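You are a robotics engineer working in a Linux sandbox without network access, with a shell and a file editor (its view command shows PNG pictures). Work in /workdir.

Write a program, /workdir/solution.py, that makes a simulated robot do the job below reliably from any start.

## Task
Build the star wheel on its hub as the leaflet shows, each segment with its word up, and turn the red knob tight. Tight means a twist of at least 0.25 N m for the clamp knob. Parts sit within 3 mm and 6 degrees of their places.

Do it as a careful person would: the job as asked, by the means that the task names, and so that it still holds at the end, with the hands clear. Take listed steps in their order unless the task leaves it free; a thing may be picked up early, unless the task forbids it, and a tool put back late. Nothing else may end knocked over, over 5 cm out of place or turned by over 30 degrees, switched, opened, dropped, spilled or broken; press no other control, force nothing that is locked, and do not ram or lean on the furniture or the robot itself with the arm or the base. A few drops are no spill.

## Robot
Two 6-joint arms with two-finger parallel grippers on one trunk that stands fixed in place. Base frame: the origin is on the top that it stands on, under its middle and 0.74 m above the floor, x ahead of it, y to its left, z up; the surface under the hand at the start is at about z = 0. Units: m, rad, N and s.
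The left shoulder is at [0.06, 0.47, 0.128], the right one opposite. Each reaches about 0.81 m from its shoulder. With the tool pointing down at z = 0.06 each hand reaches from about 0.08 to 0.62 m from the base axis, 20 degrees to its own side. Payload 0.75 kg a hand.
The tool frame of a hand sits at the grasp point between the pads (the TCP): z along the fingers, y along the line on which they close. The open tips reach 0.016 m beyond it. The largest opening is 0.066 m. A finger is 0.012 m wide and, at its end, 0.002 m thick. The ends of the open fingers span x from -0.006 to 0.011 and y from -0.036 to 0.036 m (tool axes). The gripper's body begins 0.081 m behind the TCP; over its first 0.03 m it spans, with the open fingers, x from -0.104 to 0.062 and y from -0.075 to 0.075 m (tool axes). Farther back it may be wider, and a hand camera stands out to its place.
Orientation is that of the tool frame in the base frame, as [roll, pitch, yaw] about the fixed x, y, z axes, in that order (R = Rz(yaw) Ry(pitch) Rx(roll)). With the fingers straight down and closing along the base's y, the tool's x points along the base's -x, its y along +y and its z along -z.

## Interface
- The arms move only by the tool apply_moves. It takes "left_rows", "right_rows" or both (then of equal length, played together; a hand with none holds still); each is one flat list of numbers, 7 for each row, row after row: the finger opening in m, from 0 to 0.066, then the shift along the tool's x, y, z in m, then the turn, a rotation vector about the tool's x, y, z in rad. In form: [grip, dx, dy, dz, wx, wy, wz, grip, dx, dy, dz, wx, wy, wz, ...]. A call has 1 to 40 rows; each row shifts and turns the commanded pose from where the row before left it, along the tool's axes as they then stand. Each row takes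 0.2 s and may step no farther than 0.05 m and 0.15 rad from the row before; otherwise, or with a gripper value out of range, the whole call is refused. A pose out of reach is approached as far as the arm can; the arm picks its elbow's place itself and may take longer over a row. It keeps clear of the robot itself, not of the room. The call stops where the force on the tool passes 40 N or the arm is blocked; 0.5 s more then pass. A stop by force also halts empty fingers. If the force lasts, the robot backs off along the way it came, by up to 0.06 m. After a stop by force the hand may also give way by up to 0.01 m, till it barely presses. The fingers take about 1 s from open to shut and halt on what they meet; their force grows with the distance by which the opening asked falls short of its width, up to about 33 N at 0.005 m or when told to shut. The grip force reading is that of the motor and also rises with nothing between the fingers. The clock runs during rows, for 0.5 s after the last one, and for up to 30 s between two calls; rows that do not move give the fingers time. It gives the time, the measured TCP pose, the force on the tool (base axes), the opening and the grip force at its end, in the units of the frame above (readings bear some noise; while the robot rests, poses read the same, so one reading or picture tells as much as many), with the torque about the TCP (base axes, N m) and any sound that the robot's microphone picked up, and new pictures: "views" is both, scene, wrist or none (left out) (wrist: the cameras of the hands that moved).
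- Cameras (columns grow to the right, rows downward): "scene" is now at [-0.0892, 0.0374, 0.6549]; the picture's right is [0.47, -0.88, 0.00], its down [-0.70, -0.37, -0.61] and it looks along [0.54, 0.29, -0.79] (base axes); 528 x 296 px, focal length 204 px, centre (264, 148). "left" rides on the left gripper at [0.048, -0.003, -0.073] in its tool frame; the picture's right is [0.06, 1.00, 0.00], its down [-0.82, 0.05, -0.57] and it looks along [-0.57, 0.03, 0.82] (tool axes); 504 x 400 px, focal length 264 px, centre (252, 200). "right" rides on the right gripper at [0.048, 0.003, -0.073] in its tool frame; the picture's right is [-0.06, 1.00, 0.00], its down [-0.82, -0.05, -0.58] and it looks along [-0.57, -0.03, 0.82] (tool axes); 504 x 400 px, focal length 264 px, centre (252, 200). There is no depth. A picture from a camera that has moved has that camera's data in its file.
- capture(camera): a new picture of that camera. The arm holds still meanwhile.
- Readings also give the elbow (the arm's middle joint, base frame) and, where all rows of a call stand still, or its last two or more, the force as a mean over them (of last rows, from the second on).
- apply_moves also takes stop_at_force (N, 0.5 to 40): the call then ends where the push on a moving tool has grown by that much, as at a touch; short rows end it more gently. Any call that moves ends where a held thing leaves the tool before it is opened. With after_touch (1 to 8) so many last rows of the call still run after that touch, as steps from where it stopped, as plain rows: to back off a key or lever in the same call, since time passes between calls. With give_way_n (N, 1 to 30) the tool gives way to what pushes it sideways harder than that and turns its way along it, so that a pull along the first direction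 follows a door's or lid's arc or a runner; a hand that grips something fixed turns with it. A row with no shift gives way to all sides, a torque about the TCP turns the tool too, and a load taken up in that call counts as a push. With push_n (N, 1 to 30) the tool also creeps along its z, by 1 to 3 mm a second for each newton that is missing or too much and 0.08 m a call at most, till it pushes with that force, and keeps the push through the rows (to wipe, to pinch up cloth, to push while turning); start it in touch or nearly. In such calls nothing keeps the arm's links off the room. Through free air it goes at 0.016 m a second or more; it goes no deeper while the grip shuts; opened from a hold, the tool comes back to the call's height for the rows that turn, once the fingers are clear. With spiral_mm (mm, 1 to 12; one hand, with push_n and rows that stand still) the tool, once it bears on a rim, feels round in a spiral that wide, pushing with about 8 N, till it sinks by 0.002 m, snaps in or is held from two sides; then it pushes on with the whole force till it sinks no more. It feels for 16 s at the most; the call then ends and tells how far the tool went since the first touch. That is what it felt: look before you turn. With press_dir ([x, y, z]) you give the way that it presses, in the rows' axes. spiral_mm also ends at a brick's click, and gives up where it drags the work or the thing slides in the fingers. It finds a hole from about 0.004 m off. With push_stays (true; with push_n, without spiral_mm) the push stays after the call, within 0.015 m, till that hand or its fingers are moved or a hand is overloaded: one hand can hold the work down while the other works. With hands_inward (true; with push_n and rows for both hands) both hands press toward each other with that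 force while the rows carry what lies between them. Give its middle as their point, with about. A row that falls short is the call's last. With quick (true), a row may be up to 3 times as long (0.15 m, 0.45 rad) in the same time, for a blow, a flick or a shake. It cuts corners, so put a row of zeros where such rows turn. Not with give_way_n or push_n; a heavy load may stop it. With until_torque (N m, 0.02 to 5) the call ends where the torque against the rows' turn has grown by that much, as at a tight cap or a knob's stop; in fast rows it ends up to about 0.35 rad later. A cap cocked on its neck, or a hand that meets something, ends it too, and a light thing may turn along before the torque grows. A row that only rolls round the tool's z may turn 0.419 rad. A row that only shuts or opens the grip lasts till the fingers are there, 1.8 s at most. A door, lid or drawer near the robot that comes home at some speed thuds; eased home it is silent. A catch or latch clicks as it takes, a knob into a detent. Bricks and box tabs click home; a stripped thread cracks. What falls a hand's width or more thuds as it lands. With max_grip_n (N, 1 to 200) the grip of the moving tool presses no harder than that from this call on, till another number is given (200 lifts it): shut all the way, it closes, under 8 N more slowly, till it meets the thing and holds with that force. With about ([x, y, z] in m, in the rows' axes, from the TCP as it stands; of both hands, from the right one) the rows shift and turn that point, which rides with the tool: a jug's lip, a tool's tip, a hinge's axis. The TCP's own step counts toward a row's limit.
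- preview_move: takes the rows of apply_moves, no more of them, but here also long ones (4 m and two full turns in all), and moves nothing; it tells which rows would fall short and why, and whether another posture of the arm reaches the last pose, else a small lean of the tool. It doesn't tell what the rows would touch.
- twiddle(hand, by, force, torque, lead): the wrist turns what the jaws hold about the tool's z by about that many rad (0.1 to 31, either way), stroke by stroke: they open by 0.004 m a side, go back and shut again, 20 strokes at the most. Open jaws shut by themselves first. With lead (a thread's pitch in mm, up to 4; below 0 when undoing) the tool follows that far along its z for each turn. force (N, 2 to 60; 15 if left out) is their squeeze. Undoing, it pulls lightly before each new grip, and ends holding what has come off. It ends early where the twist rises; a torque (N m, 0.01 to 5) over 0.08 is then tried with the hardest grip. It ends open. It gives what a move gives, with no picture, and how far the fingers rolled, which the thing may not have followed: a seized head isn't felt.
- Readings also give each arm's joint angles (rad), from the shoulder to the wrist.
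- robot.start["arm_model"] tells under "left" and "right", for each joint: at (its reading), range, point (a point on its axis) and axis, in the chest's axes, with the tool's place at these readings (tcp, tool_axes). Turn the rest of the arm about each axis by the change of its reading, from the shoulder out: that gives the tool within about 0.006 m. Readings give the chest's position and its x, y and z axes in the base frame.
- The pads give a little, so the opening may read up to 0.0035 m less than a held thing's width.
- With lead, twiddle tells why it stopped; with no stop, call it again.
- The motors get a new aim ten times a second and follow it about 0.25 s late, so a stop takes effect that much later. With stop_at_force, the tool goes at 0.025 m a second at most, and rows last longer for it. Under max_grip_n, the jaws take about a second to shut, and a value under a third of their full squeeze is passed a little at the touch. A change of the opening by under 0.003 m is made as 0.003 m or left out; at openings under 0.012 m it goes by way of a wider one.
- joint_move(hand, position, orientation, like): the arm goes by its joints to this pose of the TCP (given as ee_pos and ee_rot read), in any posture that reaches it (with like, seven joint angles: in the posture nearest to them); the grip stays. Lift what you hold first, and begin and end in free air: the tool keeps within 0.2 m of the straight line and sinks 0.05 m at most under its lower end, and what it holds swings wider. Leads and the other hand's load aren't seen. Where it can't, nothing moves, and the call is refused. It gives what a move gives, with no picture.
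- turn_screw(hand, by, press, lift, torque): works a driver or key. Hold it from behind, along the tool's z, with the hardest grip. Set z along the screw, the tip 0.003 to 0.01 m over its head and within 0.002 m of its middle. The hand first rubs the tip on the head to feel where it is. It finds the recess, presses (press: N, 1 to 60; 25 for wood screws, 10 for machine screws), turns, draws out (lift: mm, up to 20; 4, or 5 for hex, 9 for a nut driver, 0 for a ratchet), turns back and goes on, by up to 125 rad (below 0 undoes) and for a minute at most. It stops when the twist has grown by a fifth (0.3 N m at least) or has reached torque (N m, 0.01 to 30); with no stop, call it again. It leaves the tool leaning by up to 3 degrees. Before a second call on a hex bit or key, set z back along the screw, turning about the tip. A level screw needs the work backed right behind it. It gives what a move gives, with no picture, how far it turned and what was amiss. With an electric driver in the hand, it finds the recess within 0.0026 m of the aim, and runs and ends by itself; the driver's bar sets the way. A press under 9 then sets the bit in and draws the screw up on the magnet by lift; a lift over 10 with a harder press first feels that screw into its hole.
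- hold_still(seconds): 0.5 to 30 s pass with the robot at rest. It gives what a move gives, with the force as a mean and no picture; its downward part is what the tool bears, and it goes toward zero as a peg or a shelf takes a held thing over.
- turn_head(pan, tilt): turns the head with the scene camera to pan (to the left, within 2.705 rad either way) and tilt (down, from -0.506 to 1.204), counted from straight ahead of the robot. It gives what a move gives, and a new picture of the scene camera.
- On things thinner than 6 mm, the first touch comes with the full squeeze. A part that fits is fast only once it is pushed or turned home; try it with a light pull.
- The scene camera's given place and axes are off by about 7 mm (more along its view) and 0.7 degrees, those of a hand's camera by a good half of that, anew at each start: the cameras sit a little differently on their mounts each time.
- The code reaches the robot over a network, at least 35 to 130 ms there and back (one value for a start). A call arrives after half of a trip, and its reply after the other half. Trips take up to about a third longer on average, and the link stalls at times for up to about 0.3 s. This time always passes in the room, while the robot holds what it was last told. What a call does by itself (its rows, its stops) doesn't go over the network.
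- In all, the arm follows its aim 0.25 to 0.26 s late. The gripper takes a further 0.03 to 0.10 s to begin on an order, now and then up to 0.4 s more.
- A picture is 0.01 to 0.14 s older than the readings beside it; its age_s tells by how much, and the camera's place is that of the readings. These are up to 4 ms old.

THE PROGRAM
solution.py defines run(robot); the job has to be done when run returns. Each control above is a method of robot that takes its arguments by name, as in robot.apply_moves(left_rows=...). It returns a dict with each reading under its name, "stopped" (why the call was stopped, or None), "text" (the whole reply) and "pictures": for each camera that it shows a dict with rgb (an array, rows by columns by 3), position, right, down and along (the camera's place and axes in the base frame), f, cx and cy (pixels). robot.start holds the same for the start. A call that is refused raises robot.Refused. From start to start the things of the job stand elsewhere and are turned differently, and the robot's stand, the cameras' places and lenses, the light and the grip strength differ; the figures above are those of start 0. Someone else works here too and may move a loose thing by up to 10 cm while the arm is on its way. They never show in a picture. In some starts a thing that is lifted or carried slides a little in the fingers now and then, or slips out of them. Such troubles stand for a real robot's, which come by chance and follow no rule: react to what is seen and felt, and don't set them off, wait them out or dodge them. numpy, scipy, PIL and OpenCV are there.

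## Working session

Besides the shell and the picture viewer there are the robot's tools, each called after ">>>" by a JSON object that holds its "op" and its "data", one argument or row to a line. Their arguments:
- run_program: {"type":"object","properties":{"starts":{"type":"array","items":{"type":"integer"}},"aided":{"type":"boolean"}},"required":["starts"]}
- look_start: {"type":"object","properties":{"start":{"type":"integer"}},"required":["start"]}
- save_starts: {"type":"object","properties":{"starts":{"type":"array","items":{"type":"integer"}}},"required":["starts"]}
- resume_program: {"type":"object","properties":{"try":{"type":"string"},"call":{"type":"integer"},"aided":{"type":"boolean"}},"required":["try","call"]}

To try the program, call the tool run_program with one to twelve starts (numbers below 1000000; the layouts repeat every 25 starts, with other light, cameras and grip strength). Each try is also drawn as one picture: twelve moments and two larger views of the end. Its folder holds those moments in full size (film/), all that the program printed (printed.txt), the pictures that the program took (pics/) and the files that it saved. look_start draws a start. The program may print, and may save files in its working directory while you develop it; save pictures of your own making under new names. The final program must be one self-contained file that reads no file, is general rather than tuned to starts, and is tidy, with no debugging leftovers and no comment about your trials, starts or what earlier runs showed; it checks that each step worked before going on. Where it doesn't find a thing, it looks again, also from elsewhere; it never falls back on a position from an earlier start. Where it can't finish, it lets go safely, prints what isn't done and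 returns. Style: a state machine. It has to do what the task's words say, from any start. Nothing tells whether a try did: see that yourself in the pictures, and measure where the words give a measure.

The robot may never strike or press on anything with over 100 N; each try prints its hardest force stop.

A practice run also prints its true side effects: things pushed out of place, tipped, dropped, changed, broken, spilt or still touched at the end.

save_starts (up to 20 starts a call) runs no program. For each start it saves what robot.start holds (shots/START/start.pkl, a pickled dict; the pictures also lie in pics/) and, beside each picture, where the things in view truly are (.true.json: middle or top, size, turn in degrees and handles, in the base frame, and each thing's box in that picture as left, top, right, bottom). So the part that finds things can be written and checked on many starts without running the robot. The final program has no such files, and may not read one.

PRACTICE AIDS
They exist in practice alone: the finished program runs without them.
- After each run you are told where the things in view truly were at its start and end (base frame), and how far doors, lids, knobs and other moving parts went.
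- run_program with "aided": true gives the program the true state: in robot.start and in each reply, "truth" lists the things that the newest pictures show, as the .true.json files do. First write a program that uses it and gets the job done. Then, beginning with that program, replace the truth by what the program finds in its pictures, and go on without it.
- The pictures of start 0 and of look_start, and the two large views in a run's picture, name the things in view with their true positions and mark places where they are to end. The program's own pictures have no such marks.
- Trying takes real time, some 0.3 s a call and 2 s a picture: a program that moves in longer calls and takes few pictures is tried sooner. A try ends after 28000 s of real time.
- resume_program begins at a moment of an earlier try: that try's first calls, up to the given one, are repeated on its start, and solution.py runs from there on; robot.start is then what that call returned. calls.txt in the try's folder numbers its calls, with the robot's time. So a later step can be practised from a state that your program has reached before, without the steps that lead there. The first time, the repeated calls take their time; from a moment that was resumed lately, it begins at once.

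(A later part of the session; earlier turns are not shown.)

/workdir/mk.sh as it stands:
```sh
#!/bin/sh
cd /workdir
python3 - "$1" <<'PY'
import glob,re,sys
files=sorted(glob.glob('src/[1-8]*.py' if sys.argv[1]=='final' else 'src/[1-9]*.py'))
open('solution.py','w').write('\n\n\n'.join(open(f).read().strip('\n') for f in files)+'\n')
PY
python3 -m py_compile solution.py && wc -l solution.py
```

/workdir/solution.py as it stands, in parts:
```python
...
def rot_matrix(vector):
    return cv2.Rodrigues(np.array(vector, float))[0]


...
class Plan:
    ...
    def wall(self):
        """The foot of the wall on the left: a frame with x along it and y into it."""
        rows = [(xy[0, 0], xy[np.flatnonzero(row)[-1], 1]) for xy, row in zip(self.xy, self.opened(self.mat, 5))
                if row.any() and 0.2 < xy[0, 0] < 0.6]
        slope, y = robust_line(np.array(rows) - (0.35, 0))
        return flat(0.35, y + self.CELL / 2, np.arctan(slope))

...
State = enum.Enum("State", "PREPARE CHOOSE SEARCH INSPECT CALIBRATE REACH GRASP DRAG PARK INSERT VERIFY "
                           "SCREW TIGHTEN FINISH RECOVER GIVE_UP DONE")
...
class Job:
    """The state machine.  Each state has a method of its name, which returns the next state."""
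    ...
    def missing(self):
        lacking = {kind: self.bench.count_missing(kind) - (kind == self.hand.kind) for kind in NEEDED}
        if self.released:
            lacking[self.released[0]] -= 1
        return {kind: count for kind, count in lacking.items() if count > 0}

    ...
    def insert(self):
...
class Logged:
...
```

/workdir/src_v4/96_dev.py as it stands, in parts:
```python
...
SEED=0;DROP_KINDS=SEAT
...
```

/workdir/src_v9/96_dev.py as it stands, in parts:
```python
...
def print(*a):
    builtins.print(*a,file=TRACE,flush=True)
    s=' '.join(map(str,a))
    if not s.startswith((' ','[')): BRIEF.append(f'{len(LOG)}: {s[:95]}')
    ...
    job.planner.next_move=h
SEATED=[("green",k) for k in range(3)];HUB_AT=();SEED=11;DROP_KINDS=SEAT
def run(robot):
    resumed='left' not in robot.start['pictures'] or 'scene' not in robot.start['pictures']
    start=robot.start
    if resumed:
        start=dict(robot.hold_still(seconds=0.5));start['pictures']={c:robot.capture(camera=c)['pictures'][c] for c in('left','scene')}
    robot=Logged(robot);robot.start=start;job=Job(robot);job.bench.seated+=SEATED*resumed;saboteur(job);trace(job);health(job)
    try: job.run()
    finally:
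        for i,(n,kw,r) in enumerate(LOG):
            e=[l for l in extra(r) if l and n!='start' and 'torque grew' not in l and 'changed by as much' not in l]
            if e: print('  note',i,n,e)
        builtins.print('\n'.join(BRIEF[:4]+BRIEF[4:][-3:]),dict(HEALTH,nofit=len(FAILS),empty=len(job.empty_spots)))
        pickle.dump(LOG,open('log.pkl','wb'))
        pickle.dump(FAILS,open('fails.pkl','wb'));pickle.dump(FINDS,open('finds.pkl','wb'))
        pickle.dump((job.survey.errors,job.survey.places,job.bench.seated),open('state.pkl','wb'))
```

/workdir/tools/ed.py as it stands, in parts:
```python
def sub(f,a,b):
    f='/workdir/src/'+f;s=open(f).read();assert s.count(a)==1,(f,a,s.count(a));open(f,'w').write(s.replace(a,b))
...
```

>>> {"op": "run_program", "data": {
  "starts": [8002,9001,9004,9007,9010,9011,9014,9016,9018,9020,9022,9023]
}}

```text
start 8002: the program ran to its end; ended at 806 s after 602 calls; force stops 0; side effects: none; picture: runs/044_start8002/film.png
truly, at the start (base frame, m): star wheel hub middle [0.306, 0.22, 0.046], turned -110.0 degrees; green star segment middle [0.287, 0.525, 0.007], turned -7.0 degrees; spacer block middle [0.204, 0.212, 0.014], turned -85.0 degrees; white star segment middle [0.138, -0.02, 0.006], turned 84.0 degrees; green star segment middle [0.043, 0.18, 0.007], turned -69.0 degrees; spacer block middle [0.175, 0.109, 0.014], turned -70.0 degrees; white star segment middle [0.272, -0.003, 0.006], turned -67.0 degrees; green star segment middle [0.321, 0.403, 0.007], turned -157.0 degrees; spacer block middle [0.434, 0.204, 0.014], turned -94.0 degrees; white star segment middle [0.395, 0.015, 0.006], turned -96.0 degrees; clamp knob middle [0.194, 0.389, 0.018], turned 112.0 degrees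; valve island leaflet middle [0.566, -0.452, 0.133], turned -90.0 degrees; solenoid coil middle [0.296, -0.268, 0.015], turned -90.0 degrees; fittings block middle [0.332, -0.698, 0.01], turned -90.0 degrees; star wheel leaflet middle [0.577, 0.293, 0.133], turned -90.0 degrees; solenoid coil middle [0.296, -0.208, 0.015], turned -90.0 degrees
truly, at the end (base frame, m): star wheel hub middle [0.307, 0.223, 0.046], turned -109.0 degrees; green star segment middle [0.268, 0.236, 0.029], turned -109.0 degrees; white star segment middle [0.337, 0.25, 0.07], turned 131.0 degrees; green star segment middle [0.314, 0.183, 0.029], turned 11.0 degrees; white star segment middle [0.315, 0.183, 0.07], turned 11.0 degrees; white star segment middle [0.268, 0.236, 0.07], turned -109.0 degrees; clamp knob middle [0.307, 0.223, 0.094], turned 81.0 degrees; valve island leaflet middle [0.566, -0.452, 0.133], turned -90.0 degrees; solenoid coil middle [0.296, -0.268, 0.015], turned -90.0 degrees; fittings block middle [0.332, -0.698, 0.01], turned -90.0 degrees; solenoid coil middle [0.296, -0.208, 0.015], turned -90.0 degrees; blue valve middle [0.192, -0.268, 0.013], turned -90.0 degrees; red valve middle [0.192, -0.208, 0.013], turned -90.0 degrees; solenoid coil middle [0.296, -0.148, 0.015], turned -90.0 degrees; green valve middle [0.192, -0.148, 0.013], turned -90.0 degrees
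603: The star wheel is built and its knob is tight (0.54 N m). {'unsettled': 7, 'nofit': 1, 'empty': 0}

start 9001: the program ran to its end; ended at 910 s after 690 calls; force stops 0; side effects: none; picture: runs/044_start9001/film.png
truly, at the start (base frame, m): star wheel hub middle [0.473, 0.271, 0.046], turned 118.0 degrees; green star segment middle [0.202, 0.491, 0.007], turned -106.0 degrees; spacer block middle [0.167, 0.222, 0.014], turned -118.0 degrees; white star segment middle [0.203, 0.099, 0.006], turned -170.0 degrees; green star segment middle [0.3, 0.293, 0.007], turned -95.0 degrees; spacer block middle [0.419, 0.386, 0.014], turned -31.0 degrees; white star segment middle [0.362, 0.001, 0.006], turned -77.0 degrees; green star segment middle [0.405, 0.49, 0.007], turned -20.0 degrees; spacer block middle [0.176, 0.329, 0.014], turned -166.0 degrees; white star segment middle [0.491, -0.017, 0.006], turned 82.0 degrees; clamp knob middle [0.391, 0.147, 0.018], turned 101.0 degrees; solenoid coil middle [0.396, -0.268, 0.015], turned -90.0 degrees; valve island leaflet middle [0.666, -0.452, 0.133], turned -90.0 degrees; blue valve middle [0.292, -0.268, 0.013], turned -90.0 degrees; fittings block middle [0.432, -0.698, 0.01], turned -90.0 degrees; solenoid coil middle [0.396, -0.208, 0.015], turned -90.0 degrees
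truly, at the end (base frame, m): star wheel hub middle [0.471, 0.268, 0.046], turned 117.0 degrees; white star segment middle [0.437, 0.29, 0.07], turned -123.0 degrees; green star segment middle [0.437, 0.29, 0.029], turned -123.0 degrees; white star segment middle [0.47, 0.227, 0.07], turned -2.0 degrees; green star segment middle [0.469, 0.227, 0.029], turned -3.0 degrees; white star segment middle [0.508, 0.287, 0.07], turned 117.0 degrees; clamp knob middle [0.471, 0.268, 0.094], turned 130.0 degrees; solenoid coil middle [0.396, -0.268, 0.015], turned -90.0 degrees; valve island leaflet middle [0.666, -0.452, 0.133], turned -90.0 degrees; blue valve middle [0.292, -0.268, 0.013], turned -90.0 degrees; fittings block middle [0.432, -0.698, 0.01], turned -90.0 degrees; solenoid coil middle [0.396, -0.208, 0.015], turned -90.0 degrees; red valve middle [0.292, -0.208, 0.013], turned -90.0 degrees; solenoid coil middle [0.396, -0.148, 0.015], turned -90.0 degrees; green valve middle [0.292, -0.148, 0.013], turned -90.0 degrees
420: GRASP: lifting ended early: stopped in row 5 (left hand): the held thing left the tool; the com
691: The star wheel is built and its knob is tight (0.41 N m). {'unsettled': 11, 'stop': 1, 'nofit': 0, 'empty': 0}

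start 9004: the program ran to its end; ended at 805 s after 619 calls; force stops 0; side effects: none; picture: runs/044_start9004/film.png
truly, at the start (base frame, m): star wheel hub middle [0.139, 0.335, 0.046], turned -53.0 degrees; green star segment middle [0.308, 0.481, 0.007], turned -98.0 degrees; spacer block middle [0.318, 0.01, 0.014], turned 102.0 degrees; white star segment middle [0.214, -0.045, 0.006], turned -54.0 degrees; green star segment middle [0.468, 0.311, 0.007], turned -33.0 degrees; spacer block middle [0.319, 0.342, 0.014], turned 18.0 degrees; white star segment middle [0.363, 0.157, 0.006], turned -95.0 degrees; green star segment middle [0.519, 0.509, 0.007], turned 85.0 degrees; spacer block middle [0.343, 0.269, 0.014], turned 174.0 degrees; white star segment middle [0.46, -0.026, 0.006], turned -39.0 degrees; clamp knob middle [0.488, 0.183, 0.018], turned -148.0 degrees; solenoid coil middle [0.396, -0.268, 0.015], turned -90.0 degrees; valve island leaflet middle [0.666, -0.452, 0.133], turned -90.0 degrees; blue valve middle [0.292, -0.268, 0.013], turned -90.0 degrees; fittings block middle [0.432, -0.698, 0.01], turned -90.0 degrees; pressure gauge middle [0.46, -0.733, 0.039], turned -90.0 degrees
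truly, at the end (base frame, m): star wheel hub middle [0.214, 0.246, 0.046], turned -74.0 degrees; green star segment middle [0.175, 0.234, 0.029], turned -74.0 degrees; white star segment middle [0.245, 0.218, 0.07], turned 46.0 degrees; white star segment middle [0.175, 0.234, 0.07], turned -73.0 degrees; white star segment middle [0.224, 0.286, 0.07], turned 167.0 degrees; clamp knob middle [0.214, 0.246, 0.094], turned 179.0 degrees; solenoid coil middle [0.396, -0.268, 0.015], turned -90.0 degrees; valve island leaflet middle [0.666, -0.452, 0.133], turned -90.0 degrees; blue valve middle [0.292, -0.268, 0.013], turned -90.0 degrees; fittings block middle [0.432, -0.698, 0.01], turned -90.0 degrees; solenoid coil middle [0.396, -0.208, 0.015], turned -90.0 degrees; red valve middle [0.292, -0.208, 0.013], turned -90.0 degrees; solenoid coil middle [0.396, -0.148, 0.015], turned -90.0 degrees; green valve middle [0.292, -0.148, 0.013], turned -90.0 degrees
620: The star wheel is built and its knob is tight (0.40 N m). {'unsettled': 4, 'nofit': 0, 'empty': 0}

start 9007: the program ran to its end; ended at 891 s after 703 calls; force stops 0; side effects: none; picture: runs/044_start9007/film.png
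truly, at the start (base frame, m): star wheel hub middle [0.373, 0.199, 0.046], turned -82.0 degrees; green star segment middle [0.205, 0.388, 0.007], turned 164.0 degrees; spacer block middle [0.219, 0.208, 0.014], turned 139.0 degrees; white star segment middle [0.158, -0.005, 0.006], turned 155.0 degrees; green star segment middle [0.356, 0.359, 0.007], turned -107.0 degrees; spacer block middle [0.146, 0.121, 0.014], turned -95.0 degrees; white star segment middle [0.326, 0.036, 0.006], turned -86.0 degrees; green star segment middle [0.491, 0.497, 0.007], turned 103.0 degrees; spacer block middle [0.492, 0.159, 0.014], turned -140.0 degrees; white star segment middle [0.447, 0.038, 0.006], turned -113.0 degrees; clamp knob middle [0.486, 0.38, 0.018], turned 178.0 degrees; solenoid coil middle [0.396, -0.268, 0.015], turned -90.0 degrees; valve island leaflet middle [0.666, -0.452, 0.133], turned -90.0 degrees; blue valve middle [0.292, -0.268, 0.013], turned -90.0 degrees; fittings block middle [0.432, -0.698, 0.01], turned -90.0 degrees; pressure gauge middle [0.46, -0.733, 0.039], turned -90.0 degrees
truly, at the end (base frame, m): star wheel hub middle [0.372, 0.198, 0.046], turned -78.0 degrees; white star segment middle [0.384, 0.237, 0.07], turned 162.0 degrees; green star segment middle [0.331, 0.19, 0.029], turned -78.0 degrees; white star segment middle [0.332, 0.189, 0.07], turned -78.0 degrees; green star segment middle [0.384, 0.237, 0.029], turned 161.0 degrees; white star segment middle [0.399, 0.168, 0.07], turned 43.0 degrees; clamp knob middle [0.372, 0.198, 0.094], turned 114.0 degrees; solenoid coil middle [0.396, -0.268, 0.015], turned -90.0 degrees; valve island leaflet middle [0.666, -0.452, 0.133], turned -90.0 degrees; blue valve middle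 [0.292, -0.268, 0.013], turned -90.0 degrees; fittings block middle [0.432, -0.698, 0.01], turned -90.0 degrees; pressure gauge middle [0.46, -0.733, 0.039], turned -90.0 degrees; solenoid coil middle [0.396, -0.208, 0.015], turned -90.0 degrees; red valve middle [0.292, -0.208, 0.013], turned -90.0 degrees; solenoid coil middle [0.396, -0.148, 0.015], turned -90.0 degrees; green valve middle [0.292, -0.148, 0.013], turned -90.0 degrees
93: INSERT: a move ended early: stopped in row 7 (left hand): the held thing left the tool; the com
155: PARK: a move ended early: stopped in row 1 (left hand): the held thing left the tool; the comma
194: GRASP: lifting ended early: stopped in row 5 (left hand): the held thing left the tool; the com
704: The star wheel is built and its knob is tight (0.44 N m). {'unsettled': 6, 'nofit': 0, 'empty': 0}

start 9010: the program ran to its end; ended at 841 s after 626 calls; force stops 0; side effects: none; picture: runs/044_start9010/film.png
truly, at the start (base frame, m): star wheel hub middle [0.337, 0.251, 0.046], turned -72.0 degrees; green star segment middle [0.22, 0.467, 0.007], turned -112.0 degrees; spacer block middle [0.145, 0.239, 0.014], turned -153.0 degrees; white star segment middle [0.155, 0.059, 0.006], turned -3.0 degrees; green star segment middle [0.418, 0.383, 0.007], turned 174.0 degrees; spacer block middle [0.172, 0.336, 0.014], turned 132.0 degrees; white star segment middle [0.308, 0.022, 0.006], turned -71.0 degrees; green star segment middle [0.499, 0.512, 0.007], turned 16.0 degrees; spacer block middle [0.489, 0.291, 0.014], turned -112.0 degrees; white star segment middle [0.454, -0.01, 0.006], turned -70.0 degrees; clamp knob middle [0.462, 0.195, 0.018], turned -78.0 degrees; solenoid coil middle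 [0.396, -0.268, 0.015], turned -90.0 degrees; valve island leaflet middle [0.666, -0.452, 0.133], turned -90.0 degrees; blue valve middle [0.292, -0.268, 0.013], turned -90.0 degrees; fittings block middle [0.432, -0.698, 0.01], turned -90.0 degrees; pressure gauge middle [0.46, -0.733, 0.039], turned -90.0 degrees
truly, at the end (base frame, m): star wheel hub middle [0.335, 0.255, 0.046], turned -67.0 degrees; white star segment middle [0.297, 0.238, 0.07], turned -67.0 degrees; white star segment middle [0.34, 0.295, 0.07], turned 173.0 degrees; green star segment middle [0.297, 0.239, 0.029], turned -66.0 degrees; white star segment middle [0.368, 0.23, 0.07], turned 53.0 degrees; clamp knob middle [0.335, 0.255, 0.094], turned -115.0 degrees; solenoid coil middle [0.396, -0.268, 0.015], turned -90.0 degrees; valve island leaflet middle [0.666, -0.452, 0.133], turned -90.0 degrees; blue valve middle [0.292, -0.268, 0.013], turned -90.0 degrees; fittings block middle [0.432, -0.698, 0.01], turned -90.0 degrees; pressure gauge middle [0.46, -0.733, 0.039], turned -90.0 degrees; solenoid coil middle [0.396, -0.208, 0.015], turned -90.0 degrees; red valve middle [0.292, -0.208, 0.013], turned -90.0 degrees; solenoid coil middle [0.396, -0.148, 0.015], turned -90.0 degrees; green valve middle [0.292, -0.148, 0.013], turned -90.0 degrees
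627: The star wheel is built and its knob is tight (0.41 N m). {'unsettled': 8, 'nofit': 1, 'empty': 0}

start 9011: the program ran to its end; ended at 838 s after 628 calls; force stops 0; side effects: none; picture: runs/044_start9011/film.png
truly, at the start (base frame, m): star wheel hub middle [0.354, 0.191, 0.046], turned -14.0 degrees; green star segment middle [0.223, 0.47, 0.007], turned 82.0 degrees; spacer block middle [0.174, 0.268, 0.014], turned -145.0 degrees; white star segment middle [0.24, -0.02, 0.006], turned -171.0 degrees; green star segment middle [0.371, 0.395, 0.007], turned -87.0 degrees; spacer block middle [0.169, 0.109, 0.014], turned -101.0 degrees; white star segment middle [0.368, 0.0, 0.006], turned -83.0 degrees; green star segment middle [0.475, 0.44, 0.007], turned -91.0 degrees; spacer block middle [0.479, 0.327, 0.014], turned 169.0 degrees; white star segment middle [0.466, -0.024, 0.006], turned -92.0 degrees; clamp knob middle [0.478, 0.234, 0.018], turned 71.0 degrees; solenoid coil middle [0.396, -0.268, 0.015], turned -90.0 degrees; valve island leaflet middle [0.666, -0.452, 0.133], turned -90.0 degrees; blue valve middle [0.292, -0.268, 0.013], turned -90.0 degrees; fittings block middle [0.432, -0.698, 0.01], turned -90.0 degrees; solenoid coil middle [0.396, -0.208, 0.015], turned -90.0 degrees
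truly, at the end (base frame, m): star wheel hub middle [0.356, 0.194, 0.046], turned -13.0 degrees; green star segment middle [0.395, 0.206, 0.029], turned 107.0 degrees; white star segment middle [0.326, 0.222, 0.07], turned -132.0 degrees; green star segment middle [0.348, 0.155, 0.029], turned -13.0 degrees; white star segment middle [0.347, 0.154, 0.07], turned -12.0 degrees; green star segment middle [0.325, 0.222, 0.029], turned -133.0 degrees; white star segment middle [0.395, 0.207, 0.07], turned 108.0 degrees; clamp knob middle [0.356, 0.194, 0.094], turned 60.0 degrees; solenoid coil middle [0.396, -0.268, 0.015], turned -90.0 degrees; valve island leaflet middle [0.666, -0.452, 0.133], turned -90.0 degrees; blue valve middle [0.292, -0.268, 0.013], turned -90.0 degrees; fittings block middle [0.432, -0.698, 0.01], turned -90.0 degrees; solenoid coil middle [0.396, -0.208, 0.015], turned -90.0 degrees; red valve middle [0.292, -0.208, 0.013], turned -90.0 degrees; solenoid coil middle [0.396, -0.148, 0.015], turned -90.0 degrees; green valve middle [0.292, -0.148, 0.013], turned -90.0 degrees
190: The spacer is no longer where it was.
629: The star wheel is built and its knob is tight (0.41 N m). {'finder-white-none': 1, 'unsettled': 7, 'nofit': 1, 'empty': 0}

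start 9014: the program ran to its end; ended at 794 s after 595 calls; force stops 0; side effects: none; picture: runs/044_start9014/film.png
truly, at the start (base frame, m): star wheel hub middle [0.39, 0.244, 0.046], turned -98.0 degrees; green star segment middle [0.21, 0.228, 0.007], turned -135.0 degrees; spacer block middle [0.21, 0.408, 0.014], turned -175.0 degrees; white star segment middle [0.253, 0.048, 0.006], turned -136.0 degrees; green star segment middle [0.379, 0.397, 0.007], turned -174.0 degrees; spacer block middle [0.265, 0.529, 0.014], turned 93.0 degrees; white star segment middle [0.397, -0.043, 0.006], turned -99.0 degrees; green star segment middle [0.528, 0.516, 0.007], turned 22.0 degrees; spacer block middle [0.531, 0.293, 0.014], turned 97.0 degrees; white star segment middle [0.505, -0.067, 0.006], turned -90.0 degrees; clamp knob middle [0.506, 0.171, 0.018], turned 97.0 degrees; solenoid coil middle [0.396, -0.268, 0.015], turned -90.0 degrees; valve island leaflet middle [0.666, -0.452, 0.133], turned -90.0 degrees; blue valve middle [0.292, -0.268, 0.013], turned -90.0 degrees; fittings block middle [0.432, -0.698, 0.01], turned -90.0 degrees; pressure gauge middle [0.46, -0.733, 0.039], turned -90.0 degrees
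truly, at the end (base frame, m): star wheel hub middle [0.391, 0.244, 0.046], turned -93.0 degrees; green star segment middle [0.351, 0.246, 0.029], turned -93.0 degrees; white star segment middle [0.351, 0.246, 0.07], turned -93.0 degrees; white star segment middle [0.41, 0.207, 0.07], turned 27.0 degrees; green star segment middle [0.41, 0.207, 0.029], turned 27.0 degrees; white star segment middle [0.413, 0.278, 0.07], turned 148.0 degrees; clamp knob middle [0.391, 0.244, 0.094], turned 101.0 degrees; solenoid coil middle [0.396, -0.268, 0.015], turned -90.0 degrees; valve island leaflet middle [0.666, -0.452, 0.133], turned -90.0 degrees; blue valve middle [0.292, -0.268, 0.013], turned -90.0 degrees; fittings block middle [0.432, -0.698, 0.01], turned -90.0 degrees; pressure gauge middle [0.46, -0.733, 0.039], turned -90.0 degrees; solenoid coil middle [0.396, -0.208, 0.015], turned -90.0 degrees; red valve middle [0.292, -0.208, 0.013], turned -90.0 degrees; solenoid coil middle [0.396, -0.148, 0.015], turned -90.0 degrees; green valve middle [0.292, -0.148, 0.013], turned -90.0 degrees
164: The spacer is no longer where it was.
596: The star wheel is built and its knob is tight (0.40 N m). {'unsettled': 3, 'nofit': 1, 'empty': 0}

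start 9016: the program ran to its end; ended at 720 s after 551 calls; force stops 0; side effects: none; picture: runs/044_start9016/film.png
truly, at the start (base frame, m): star wheel hub middle [0.315, 0.173, 0.046], turned -72.0 degrees; green star segment middle [0.225, 0.426, 0.007], turned 129.0 degrees; spacer block middle [0.509, 0.195, 0.014], turned -112.0 degrees; white star segment middle [0.261, 0.009, 0.006], turned -140.0 degrees; green star segment middle [0.371, 0.396, 0.007], turned -103.0 degrees; spacer block middle [0.424, 0.284, 0.014], turned 13.0 degrees; white star segment middle [0.392, 0.015, 0.006], turned -93.0 degrees; green star segment middle [0.489, 0.401, 0.007], turned -115.0 degrees; spacer block middle [0.195, 0.299, 0.014], turned 5.0 degrees; white star segment middle [0.507, 0.071, 0.006], turned -87.0 degrees; clamp knob middle [0.174, 0.148, 0.018], turned 6.0 degrees; solenoid coil middle [0.396, -0.268, 0.015], turned -90.0 degrees; valve island leaflet middle [0.666, -0.452, 0.133], turned -90.0 degrees; blue valve middle [0.292, -0.268, 0.013], turned -90.0 degrees; fittings block middle [0.432, -0.698, 0.01], turned -90.0 degrees; pressure gauge middle [0.46, -0.733, 0.039], turned -90.0 degrees
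truly, at the end (base frame, m): star wheel hub middle [0.315, 0.173, 0.046], turned -67.0 degrees; white star segment middle [0.278, 0.157, 0.07], turned -66.0 degrees; green star segment middle [0.278, 0.157, 0.029], turned -66.0 degrees; white star segment middle [0.32, 0.213, 0.07], turned 173.0 degrees; white star segment middle [0.348, 0.149, 0.07], turned 53.0 degrees; clamp knob middle [0.315, 0.173, 0.094], turned 2.0 degrees; solenoid coil middle [0.396, -0.268, 0.015], turned -90.0 degrees; valve island leaflet middle [0.666, -0.452, 0.133], turned -90.0 degrees; blue valve middle [0.292, -0.268, 0.013], turned -90.0 degrees; fittings block middle [0.432, -0.698, 0.01], turned -90.0 degrees; pressure gauge middle [0.46, -0.733, 0.039], turned -90.0 degrees; solenoid coil middle [0.396, -0.208, 0.015], turned -90.0 degrees; red valve middle [0.292, -0.208, 0.013], turned -90.0 degrees; solenoid coil middle [0.396, -0.148, 0.015], turned -90.0 degrees; green valve middle [0.292, -0.148, 0.013], turned -90.0 degrees
552: The star wheel is built and its knob is tight (0.46 N m). {'nofit': 0, 'empty': 0}

start 9018: the program ran to its end; ended at 766 s after 591 calls; force stops 0; side effects: none; picture: runs/044_start9018/film.png
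truly, at the start (base frame, m): star wheel hub middle [0.395, 0.175, 0.046], turned -30.0 degrees; green star segment middle [0.225, 0.466, 0.007], turned -68.0 degrees; spacer block middle [0.353, 0.307, 0.014], turned -46.0 degrees; white star segment middle [0.199, 0.041, 0.006], turned -1.0 degrees; green star segment middle [0.353, 0.434, 0.007], turned -97.0 degrees; spacer block middle [0.176, 0.34, 0.014], turned -77.0 degrees; white star segment middle [0.33, -0.019, 0.006], turned -84.0 degrees; green star segment middle [0.456, 0.445, 0.007], turned -87.0 degrees; spacer block middle [0.432, 0.296, 0.014], turned -72.0 degrees; white star segment middle [0.48, -0.023, 0.006], turned -96.0 degrees; clamp knob middle [0.23, 0.141, 0.018], turned 21.0 degrees; solenoid coil middle [0.396, -0.268, 0.015], turned -90.0 degrees; valve island leaflet middle [0.666, -0.452, 0.133], turned -90.0 degrees; blue valve middle [0.292, -0.268, 0.013], turned -90.0 degrees; fittings block middle [0.432, -0.698, 0.01], turned -90.0 degrees; pressure gauge middle [0.46, -0.733, 0.039], turned -90.0 degrees
truly, at the end (base frame, m): star wheel hub middle [0.392, 0.175, 0.046], turned -25.0 degrees; white star segment middle [0.374, 0.138, 0.07], turned -26.0 degrees; green star segment middle [0.369, 0.209, 0.029], turned -146.0 degrees; white star segment middle [0.369, 0.209, 0.07], turned -146.0 degrees; green star segment middle [0.374, 0.138, 0.029], turned -26.0 degrees; white star segment middle [0.432, 0.178, 0.07], turned 94.0 degrees; clamp knob middle [0.392, 0.175, 0.094], turned 45.0 degrees; solenoid coil middle [0.396, -0.268, 0.015], turned -90.0 degrees; valve island leaflet middle [0.666, -0.452, 0.133], turned -90.0 degrees; blue valve middle [0.292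, -0.268, 0.013], turned -90.0 degrees; fittings block middle [0.432, -0.698, 0.01], turned -90.0 degrees; pressure gauge middle [0.46, -0.733, 0.039], turned -90.0 degrees; solenoid coil middle [0.396, -0.208, 0.015], turned -90.0 degrees; red valve middle [0.292, -0.208, 0.013], turned -90.0 degrees; solenoid coil middle [0.396, -0.148, 0.015], turned -90.0 degrees; green valve middle [0.292, -0.148, 0.013], turned -90.0 degrees
31: The green segment is no longer where it was.
592: The star wheel is built and its knob is tight (0.45 N m). {'unsettled': 5, 'nofit': 1, 'empty': 0}

start 9020: the program ran to its end; ended at 770 s after 608 calls; force stops 0; side effects: none; picture: runs/044_start9020/film.png
truly, at the start (base frame, m): star wheel hub middle [0.366, 0.191, 0.046], turned 149.0 degrees; green star segment middle [0.209, 0.472, 0.007], turned -52.0 degrees; spacer block middle [0.514, 0.281, 0.014], turned -67.0 degrees; white star segment middle [0.144, 0.033, 0.006], turned 172.0 degrees; green star segment middle [0.354, 0.361, 0.007], turned -91.0 degrees; spacer block middle [0.232, 0.345, 0.014], turned -149.0 degrees; white star segment middle [0.319, 0.023, 0.006], turned -95.0 degrees; green star segment middle [0.462, 0.442, 0.007], turned 94.0 degrees; spacer block middle [0.246, 0.076, 0.014], turned 94.0 degrees; white star segment middle [0.453, -0.008, 0.006], turned 151.0 degrees; clamp knob middle [0.497, 0.154, 0.018], turned 77.0 degrees; solenoid coil middle [0.396, -0.268, 0.015], turned -90.0 degrees; valve island leaflet middle [0.666, -0.452, 0.133], turned -90.0 degrees; blue valve middle [0.292, -0.268, 0.013], turned -90.0 degrees; fittings block middle [0.432, -0.698, 0.01], turned -90.0 degrees; solenoid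 coil middle [0.396, -0.208, 0.015], turned -90.0 degrees
truly, at the end (base frame, m): star wheel hub middle [0.368, 0.19, 0.046], turned 152.0 degrees; green star segment middle [0.387, 0.226, 0.029], turned 153.0 degrees; white star segment middle [0.387, 0.226, 0.07], turned 152.0 degrees; green star segment middle [0.327, 0.188, 0.029], turned -88.0 degrees; white star segment middle [0.327, 0.188, 0.07], turned -87.0 degrees; white star segment middle [0.39, 0.155, 0.07], turned 32.0 degrees; clamp knob middle [0.368, 0.19, 0.094], turned 43.0 degrees; solenoid coil middle [0.396, -0.268, 0.015], turned -90.0 degrees; valve island leaflet middle [0.666, -0.452, 0.133], turned -90.0 degrees; blue valve middle [0.292, -0.268, 0.013], turned -90.0 degrees; fittings block middle [0.432, -0.698, 0.01], turned -90.0 degrees; solenoid coil middle [0.396, -0.208, 0.015], turned -90.0 degrees; red valve middle [0.292, -0.208, 0.013], turned -90.0 degrees; solenoid coil middle [0.396, -0.148, 0.015], turned -90.0 degrees; green valve middle [0.292, -0.148, 0.013], turned -90.0 degrees
609: The star wheel is built and its knob is tight (0.46 N m). {'unsettled': 4, 'nofit': 0, 'empty': 0}

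start 9022: the program ran to its end; ended at 816 s after 621 calls; force stops 0; side effects: none; picture: runs/044_start9022/film.png
truly, at the start (base frame, m): star wheel hub middle [0.478, 0.191, 0.046], turned 23.0 degrees; green star segment middle [0.301, 0.39, 0.007], turned -86.0 degrees; spacer block middle [0.338, 0.281, 0.014], turned 162.0 degrees; white star segment middle [0.209, 0.032, 0.006], turned 19.0 degrees; green star segment middle [0.098, 0.273, 0.007], turned 71.0 degrees; spacer block middle [0.251, 0.249, 0.014], turned 71.0 degrees; white star segment middle [0.318, -0.085, 0.006], turned 0.0 degrees; green star segment middle [0.558, 0.452, 0.007], turned 85.0 degrees; spacer block middle [0.46, 0.464, 0.014], turned 50.0 degrees; white star segment middle [0.46, -0.014, 0.006], turned -61.0 degrees; clamp knob middle [0.317, 0.153, 0.018], turned -66.0 degrees; green valve middle [0.292, -0.148, 0.013], turned -90.0 degrees; solenoid coil middle [0.396, -0.148, 0.015], turned -90.0 degrees; red valve middle [0.292, -0.208, 0.013], turned -90.0 degrees; solenoid coil middle [0.396, -0.208, 0.015], turned -90.0 degrees; blue valve middle [0.292, -0.268, 0.013], turned -90.0 degrees
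truly, at the end (base frame, m): star wheel hub middle [0.48, 0.192, 0.046], turned 25.0 degrees; green star segment middle [0.439, 0.195, 0.029], turned -95.0 degrees; white star segment middle [0.497, 0.155, 0.07], turned 26.0 degrees; green star segment middle [0.503, 0.226, 0.029], turned 146.0 degrees; white star segment middle [0.503, 0.225, 0.07], turned 145.0 degrees; green star segment middle [0.498, 0.155, 0.029], turned 25.0 degrees; white star segment middle [0.439, 0.195, 0.07], turned -94.0 degrees; clamp knob middle [0.48, 0.192, 0.094], turned -82.0 degrees; blue valve middle [0.292, -0.268, 0.013], turned -90.0 degrees; solenoid coil middle [0.396, -0.268, 0.015], turned -90.0 degrees; fittings block middle [0.432, -0.698, 0.01], turned -90.0 degrees; red valve middle [0.292, -0.208, 0.013], turned -90.0 degrees; solenoid coil middle [0.396, -0.208, 0.015], turned -90.0 degrees; valve island leaflet middle [0.666, -0.452, 0.133], turned -90.0 degrees; green valve middle [0.292, -0.148, 0.013], turned -90.0 degrees; solenoid coil middle [0.396, -0.148, 0.015], turned -90.0 degrees
71: The knob is no longer where it was.
622: The star wheel is built and its knob is tight (0.43 N m). {'unsettled': 6, 'nofit': 0, 'empty': 0}

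start 9023: the program ran to its end; ended at 788 s after 628 calls; force stops 0; side effects: none; picture: runs/044_start9023/film.png
truly, at the start (base frame, m): star wheel hub middle [0.324, 0.168, 0.046], turned 85.0 degrees; green star segment middle [0.245, 0.445, 0.007], turned 79.0 degrees; spacer block middle [0.111, 0.269, 0.014], turned 49.0 degrees; white star segment middle [0.197, 0.105, 0.006], turned -90.0 degrees; green star segment middle [0.379, 0.442, 0.007], turned -79.0 degrees; spacer block middle [0.197, 0.268, 0.014], turned -31.0 degrees; white star segment middle [0.354, 0.002, 0.006], turned -95.0 degrees; green star segment middle [0.49, 0.37, 0.007], turned -90.0 degrees; spacer block middle [0.517, 0.165, 0.014], turned -13.0 degrees; white star segment middle [0.464, 0.017, 0.006], turned -100.0 degrees; clamp knob middle [0.357, 0.282, 0.018], turned 33.0 degrees; solenoid coil middle [0.396, -0.268, 0.015], turned -90.0 degrees; valve island leaflet middle [0.666, -0.452, 0.133], turned -90.0 degrees; fittings block middle [0.432, -0.698, 0.01], turned -90.0 degrees; blue valve middle [0.292, -0.268, 0.013], turned -90.0 degrees; pressure gauge middle [0.46, -0.733, 0.039], turned -90.0 degrees
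truly, at the end (base frame, m): star wheel hub middle [0.323, 0.167, 0.046], turned 90.0 degrees; white star segment middle [0.302, 0.132, 0.07], turned -31.0 degrees; green star segment middle [0.302, 0.203, 0.029], turned -150.0 degrees; white star segment middle [0.302, 0.203, 0.07], turned -150.0 degrees; green star segment middle [0.302, 0.132, 0.029], turned -30.0 degrees; white star segment middle [0.363, 0.167, 0.07], turned 90.0 degrees; clamp knob middle [0.323, 0.167, 0.094], turned -18.0 degrees; solenoid coil middle [0.396, -0.268, 0.015], turned -90.0 degrees; valve island leaflet middle [0.666, -0.452, 0.133], turned -90.0 degrees; fittings block middle [0.432, -0.698, 0.01], turned -90.0 degrees; blue valve middle [0.292, -0.268, 0.013], turned -90.0 degrees; pressure gauge middle [0.46, -0.733, 0.039], turned -90.0 degrees; solenoid coil middle [0.396, -0.208, 0.015], turned -90.0 degrees; red valve middle [0.292, -0.208, 0.013], turned -90.0 degrees; solenoid coil middle [0.396, -0.148, 0.015], turned -90.0 degrees; green valve middle [0.292, -0.148, 0.013], turned -90.0 degrees
42: INSERT: a move ended early: stopped in row 7 (left hand): the held thing left the tool; the com
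629: The star wheel is built and its knob is tight (0.47 N m). {'unsettled': 6, 'nofit': 0, 'empty': 0}
```

```bash
cd /workdir && python - <<'E'
import sys; sys.path.insert(0,'tools')
from ed import *
f='96_dev.py'
sub(f,'''    robot=Logged(robot);robot.start=start;job=Job(robot);''','''    global SKEW
    if SKEW_SIZE:
        rng=np.random.default_rng(int(abs(start['pictures']['scene']['position'][0])*1e6)%100000+SEED)
        SKEW=(rot_matrix(rng.normal(size=3)*0.012*SKEW_SIZE/1.2),rng.normal(size=3)*0.006*SKEW_SIZE)
    robot=Logged(robot);robot.start=start;job=Job(robot)
    if SKEW_SIZE:
        calibrate,find=job.calibrate,job.scene.find_furniture
        def c():
            before=job.room.wall[1,3];r=calibrate()
            if job.calibrated:
                print('WALL',round(before,3),round(job.room.wall[1,3],3),job.room.doubt,'missing',job.missing(),'t',job.arm.reply['clock'])
                if job.room.doubt<0.01 and not job.missing(): return State.DONE
            return r
        job.calibrate=c
    ''')
sub(f,'HUB_AT=();','HUB_AT=();SKEW_SIZE=1.7;')
E
./mk.sh && tail -28 solution.py && grep -n "skew" solution.py
```

```text
2582 solution.py
    resumed='left' not in robot.start['pictures'] or 'scene' not in robot.start['pictures']
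    start=robot.start
    if resumed:
        start=dict(robot.hold_still(seconds=0.5));start['pictures']={c:robot.capture(camera=c)['pictures'][c] for c in('left','scene')}
    global SKEW
    if SKEW_SIZE:
        rng=np.random.default_rng(int(abs(start['pictures']['scene']['position'][0])*1e6)%100000+SEED)
        SKEW=(rot_matrix(rng.normal(size=3)*0.012*SKEW_SIZE/1.2),rng.normal(size=3)*0.006*SKEW_SIZE)
    robot=Logged(robot);robot.start=start;job=Job(robot)
    if SKEW_SIZE:
        calibrate,find=job.calibrate,job.scene.find_furniture
        def c():
            before=job.room.wall[1,3];r=calibrate()
            if job.calibrated:
                print('WALL',round(before,3),round(job.room.wall[1,3],3),job.room.doubt,'missing',job.missing(),'t',job.arm.reply['clock'])
                if job.room.doubt<0.01 and not job.missing(): return State.DONE
            return r
        job.calibrate=c
    job.bench.seated+=SEATED*resumed;saboteur(job);trace(job);health(job)
    try: job.run()
    finally:
        for i,(n,kw,r) in enumerate(LOG):
            e=[l for l in extra(r) if l and n!='start' and 'torque grew' not in l and 'changed by as much' not in l]
            if e: print('  note',i,n,e)
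        builtins.print('\n'.join(BRIEF[:4]+BRIEF[4:][-3:]),dict(HEALTH,nofit=len(FAILS),empty=len(job.empty_spots)))
        pickle.dump(LOG,open('log.pkl','wb'))
        pickle.dump(FAILS,open('fails.pkl','wb'));pickle.dump(FINDS,open('finds.pkl','wb'))
        pickle.dump((job.survey.errors,job.survey.places,job.bench.seated),open('state.pkl','wb'))
585:# ---------------------------------------------------------------- parts that lie askew
1076:    While it stands upright on the table, the survey keeps that place; otherwise askew is its pose."""
1079:        self.kind, self.index, self.askew, self.tried = kind, index, None, []
1097:        return [thing for thing in self.of_kind(kind) if thing.askew is None]
1118:        return self.survey.places[thing.index] if thing.askew is None else thing.askew
1125:        thing.askew, thing.measured = None if upright else T, True
1205:        found = self.find_upright(view, thing, others) if thing.askew is None else self.refit_askew(view, thing, others)
1229:    def refit_askew(self, view, thing, others):
1231:        fit = view.fit(self.members(thing), inverse(view.camera) @ thing.askew, doubt, others, 7)
1463:def askew_grips(kind, T):
1784:        """The best way to pick up a thing that lies askew."""
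1785:        usable = self.usable_grips(thing, askew_grips(thing.kind, thing.askew), 0.003)
1786:        place = upright_under(thing.kind, thing.askew)
1812:        """Things that lie askew come first, then a hub that stands badly, then the parts of the kind that is due."""
1814:        askew = [thing for thing in bench.things if thing.askew is not None]
1815:        for thing in sorted(askew, key=lambda thing: -bench.centre(thing)[2]):
2216:        self.next_place, self.origin = place, self.bench.place(thing) if thing.askew is None else place
2228:        thing.askew, thing.measured, thing.fetched = None, False, True
2435:def skew(r):
2446:            r = f(**kw); LOG.append((name, kw, r)); skew(r); return r
2482:                        if st.name in ('GRASP','DRAG'): x=f'{job.move.thing.kind} askew {None if job.move.thing.askew is None else job.move.thing.askew[2].round(3)} cost {job.move.cost:.2f} fetch {job.move.place is not None} w {job.arm.width} slide {None if job.hand.kind is None else (to_step(job.hand.grip.tool@job.hand.load)*1000).round(0)}'
2483:                        if st in (State.INSPECT,State.SEARCH): x=' '.join((t.kind[0].upper() if t.measured else t.kind[0])+'*'*(t.askew is not None) for t in job.bench.things)
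```

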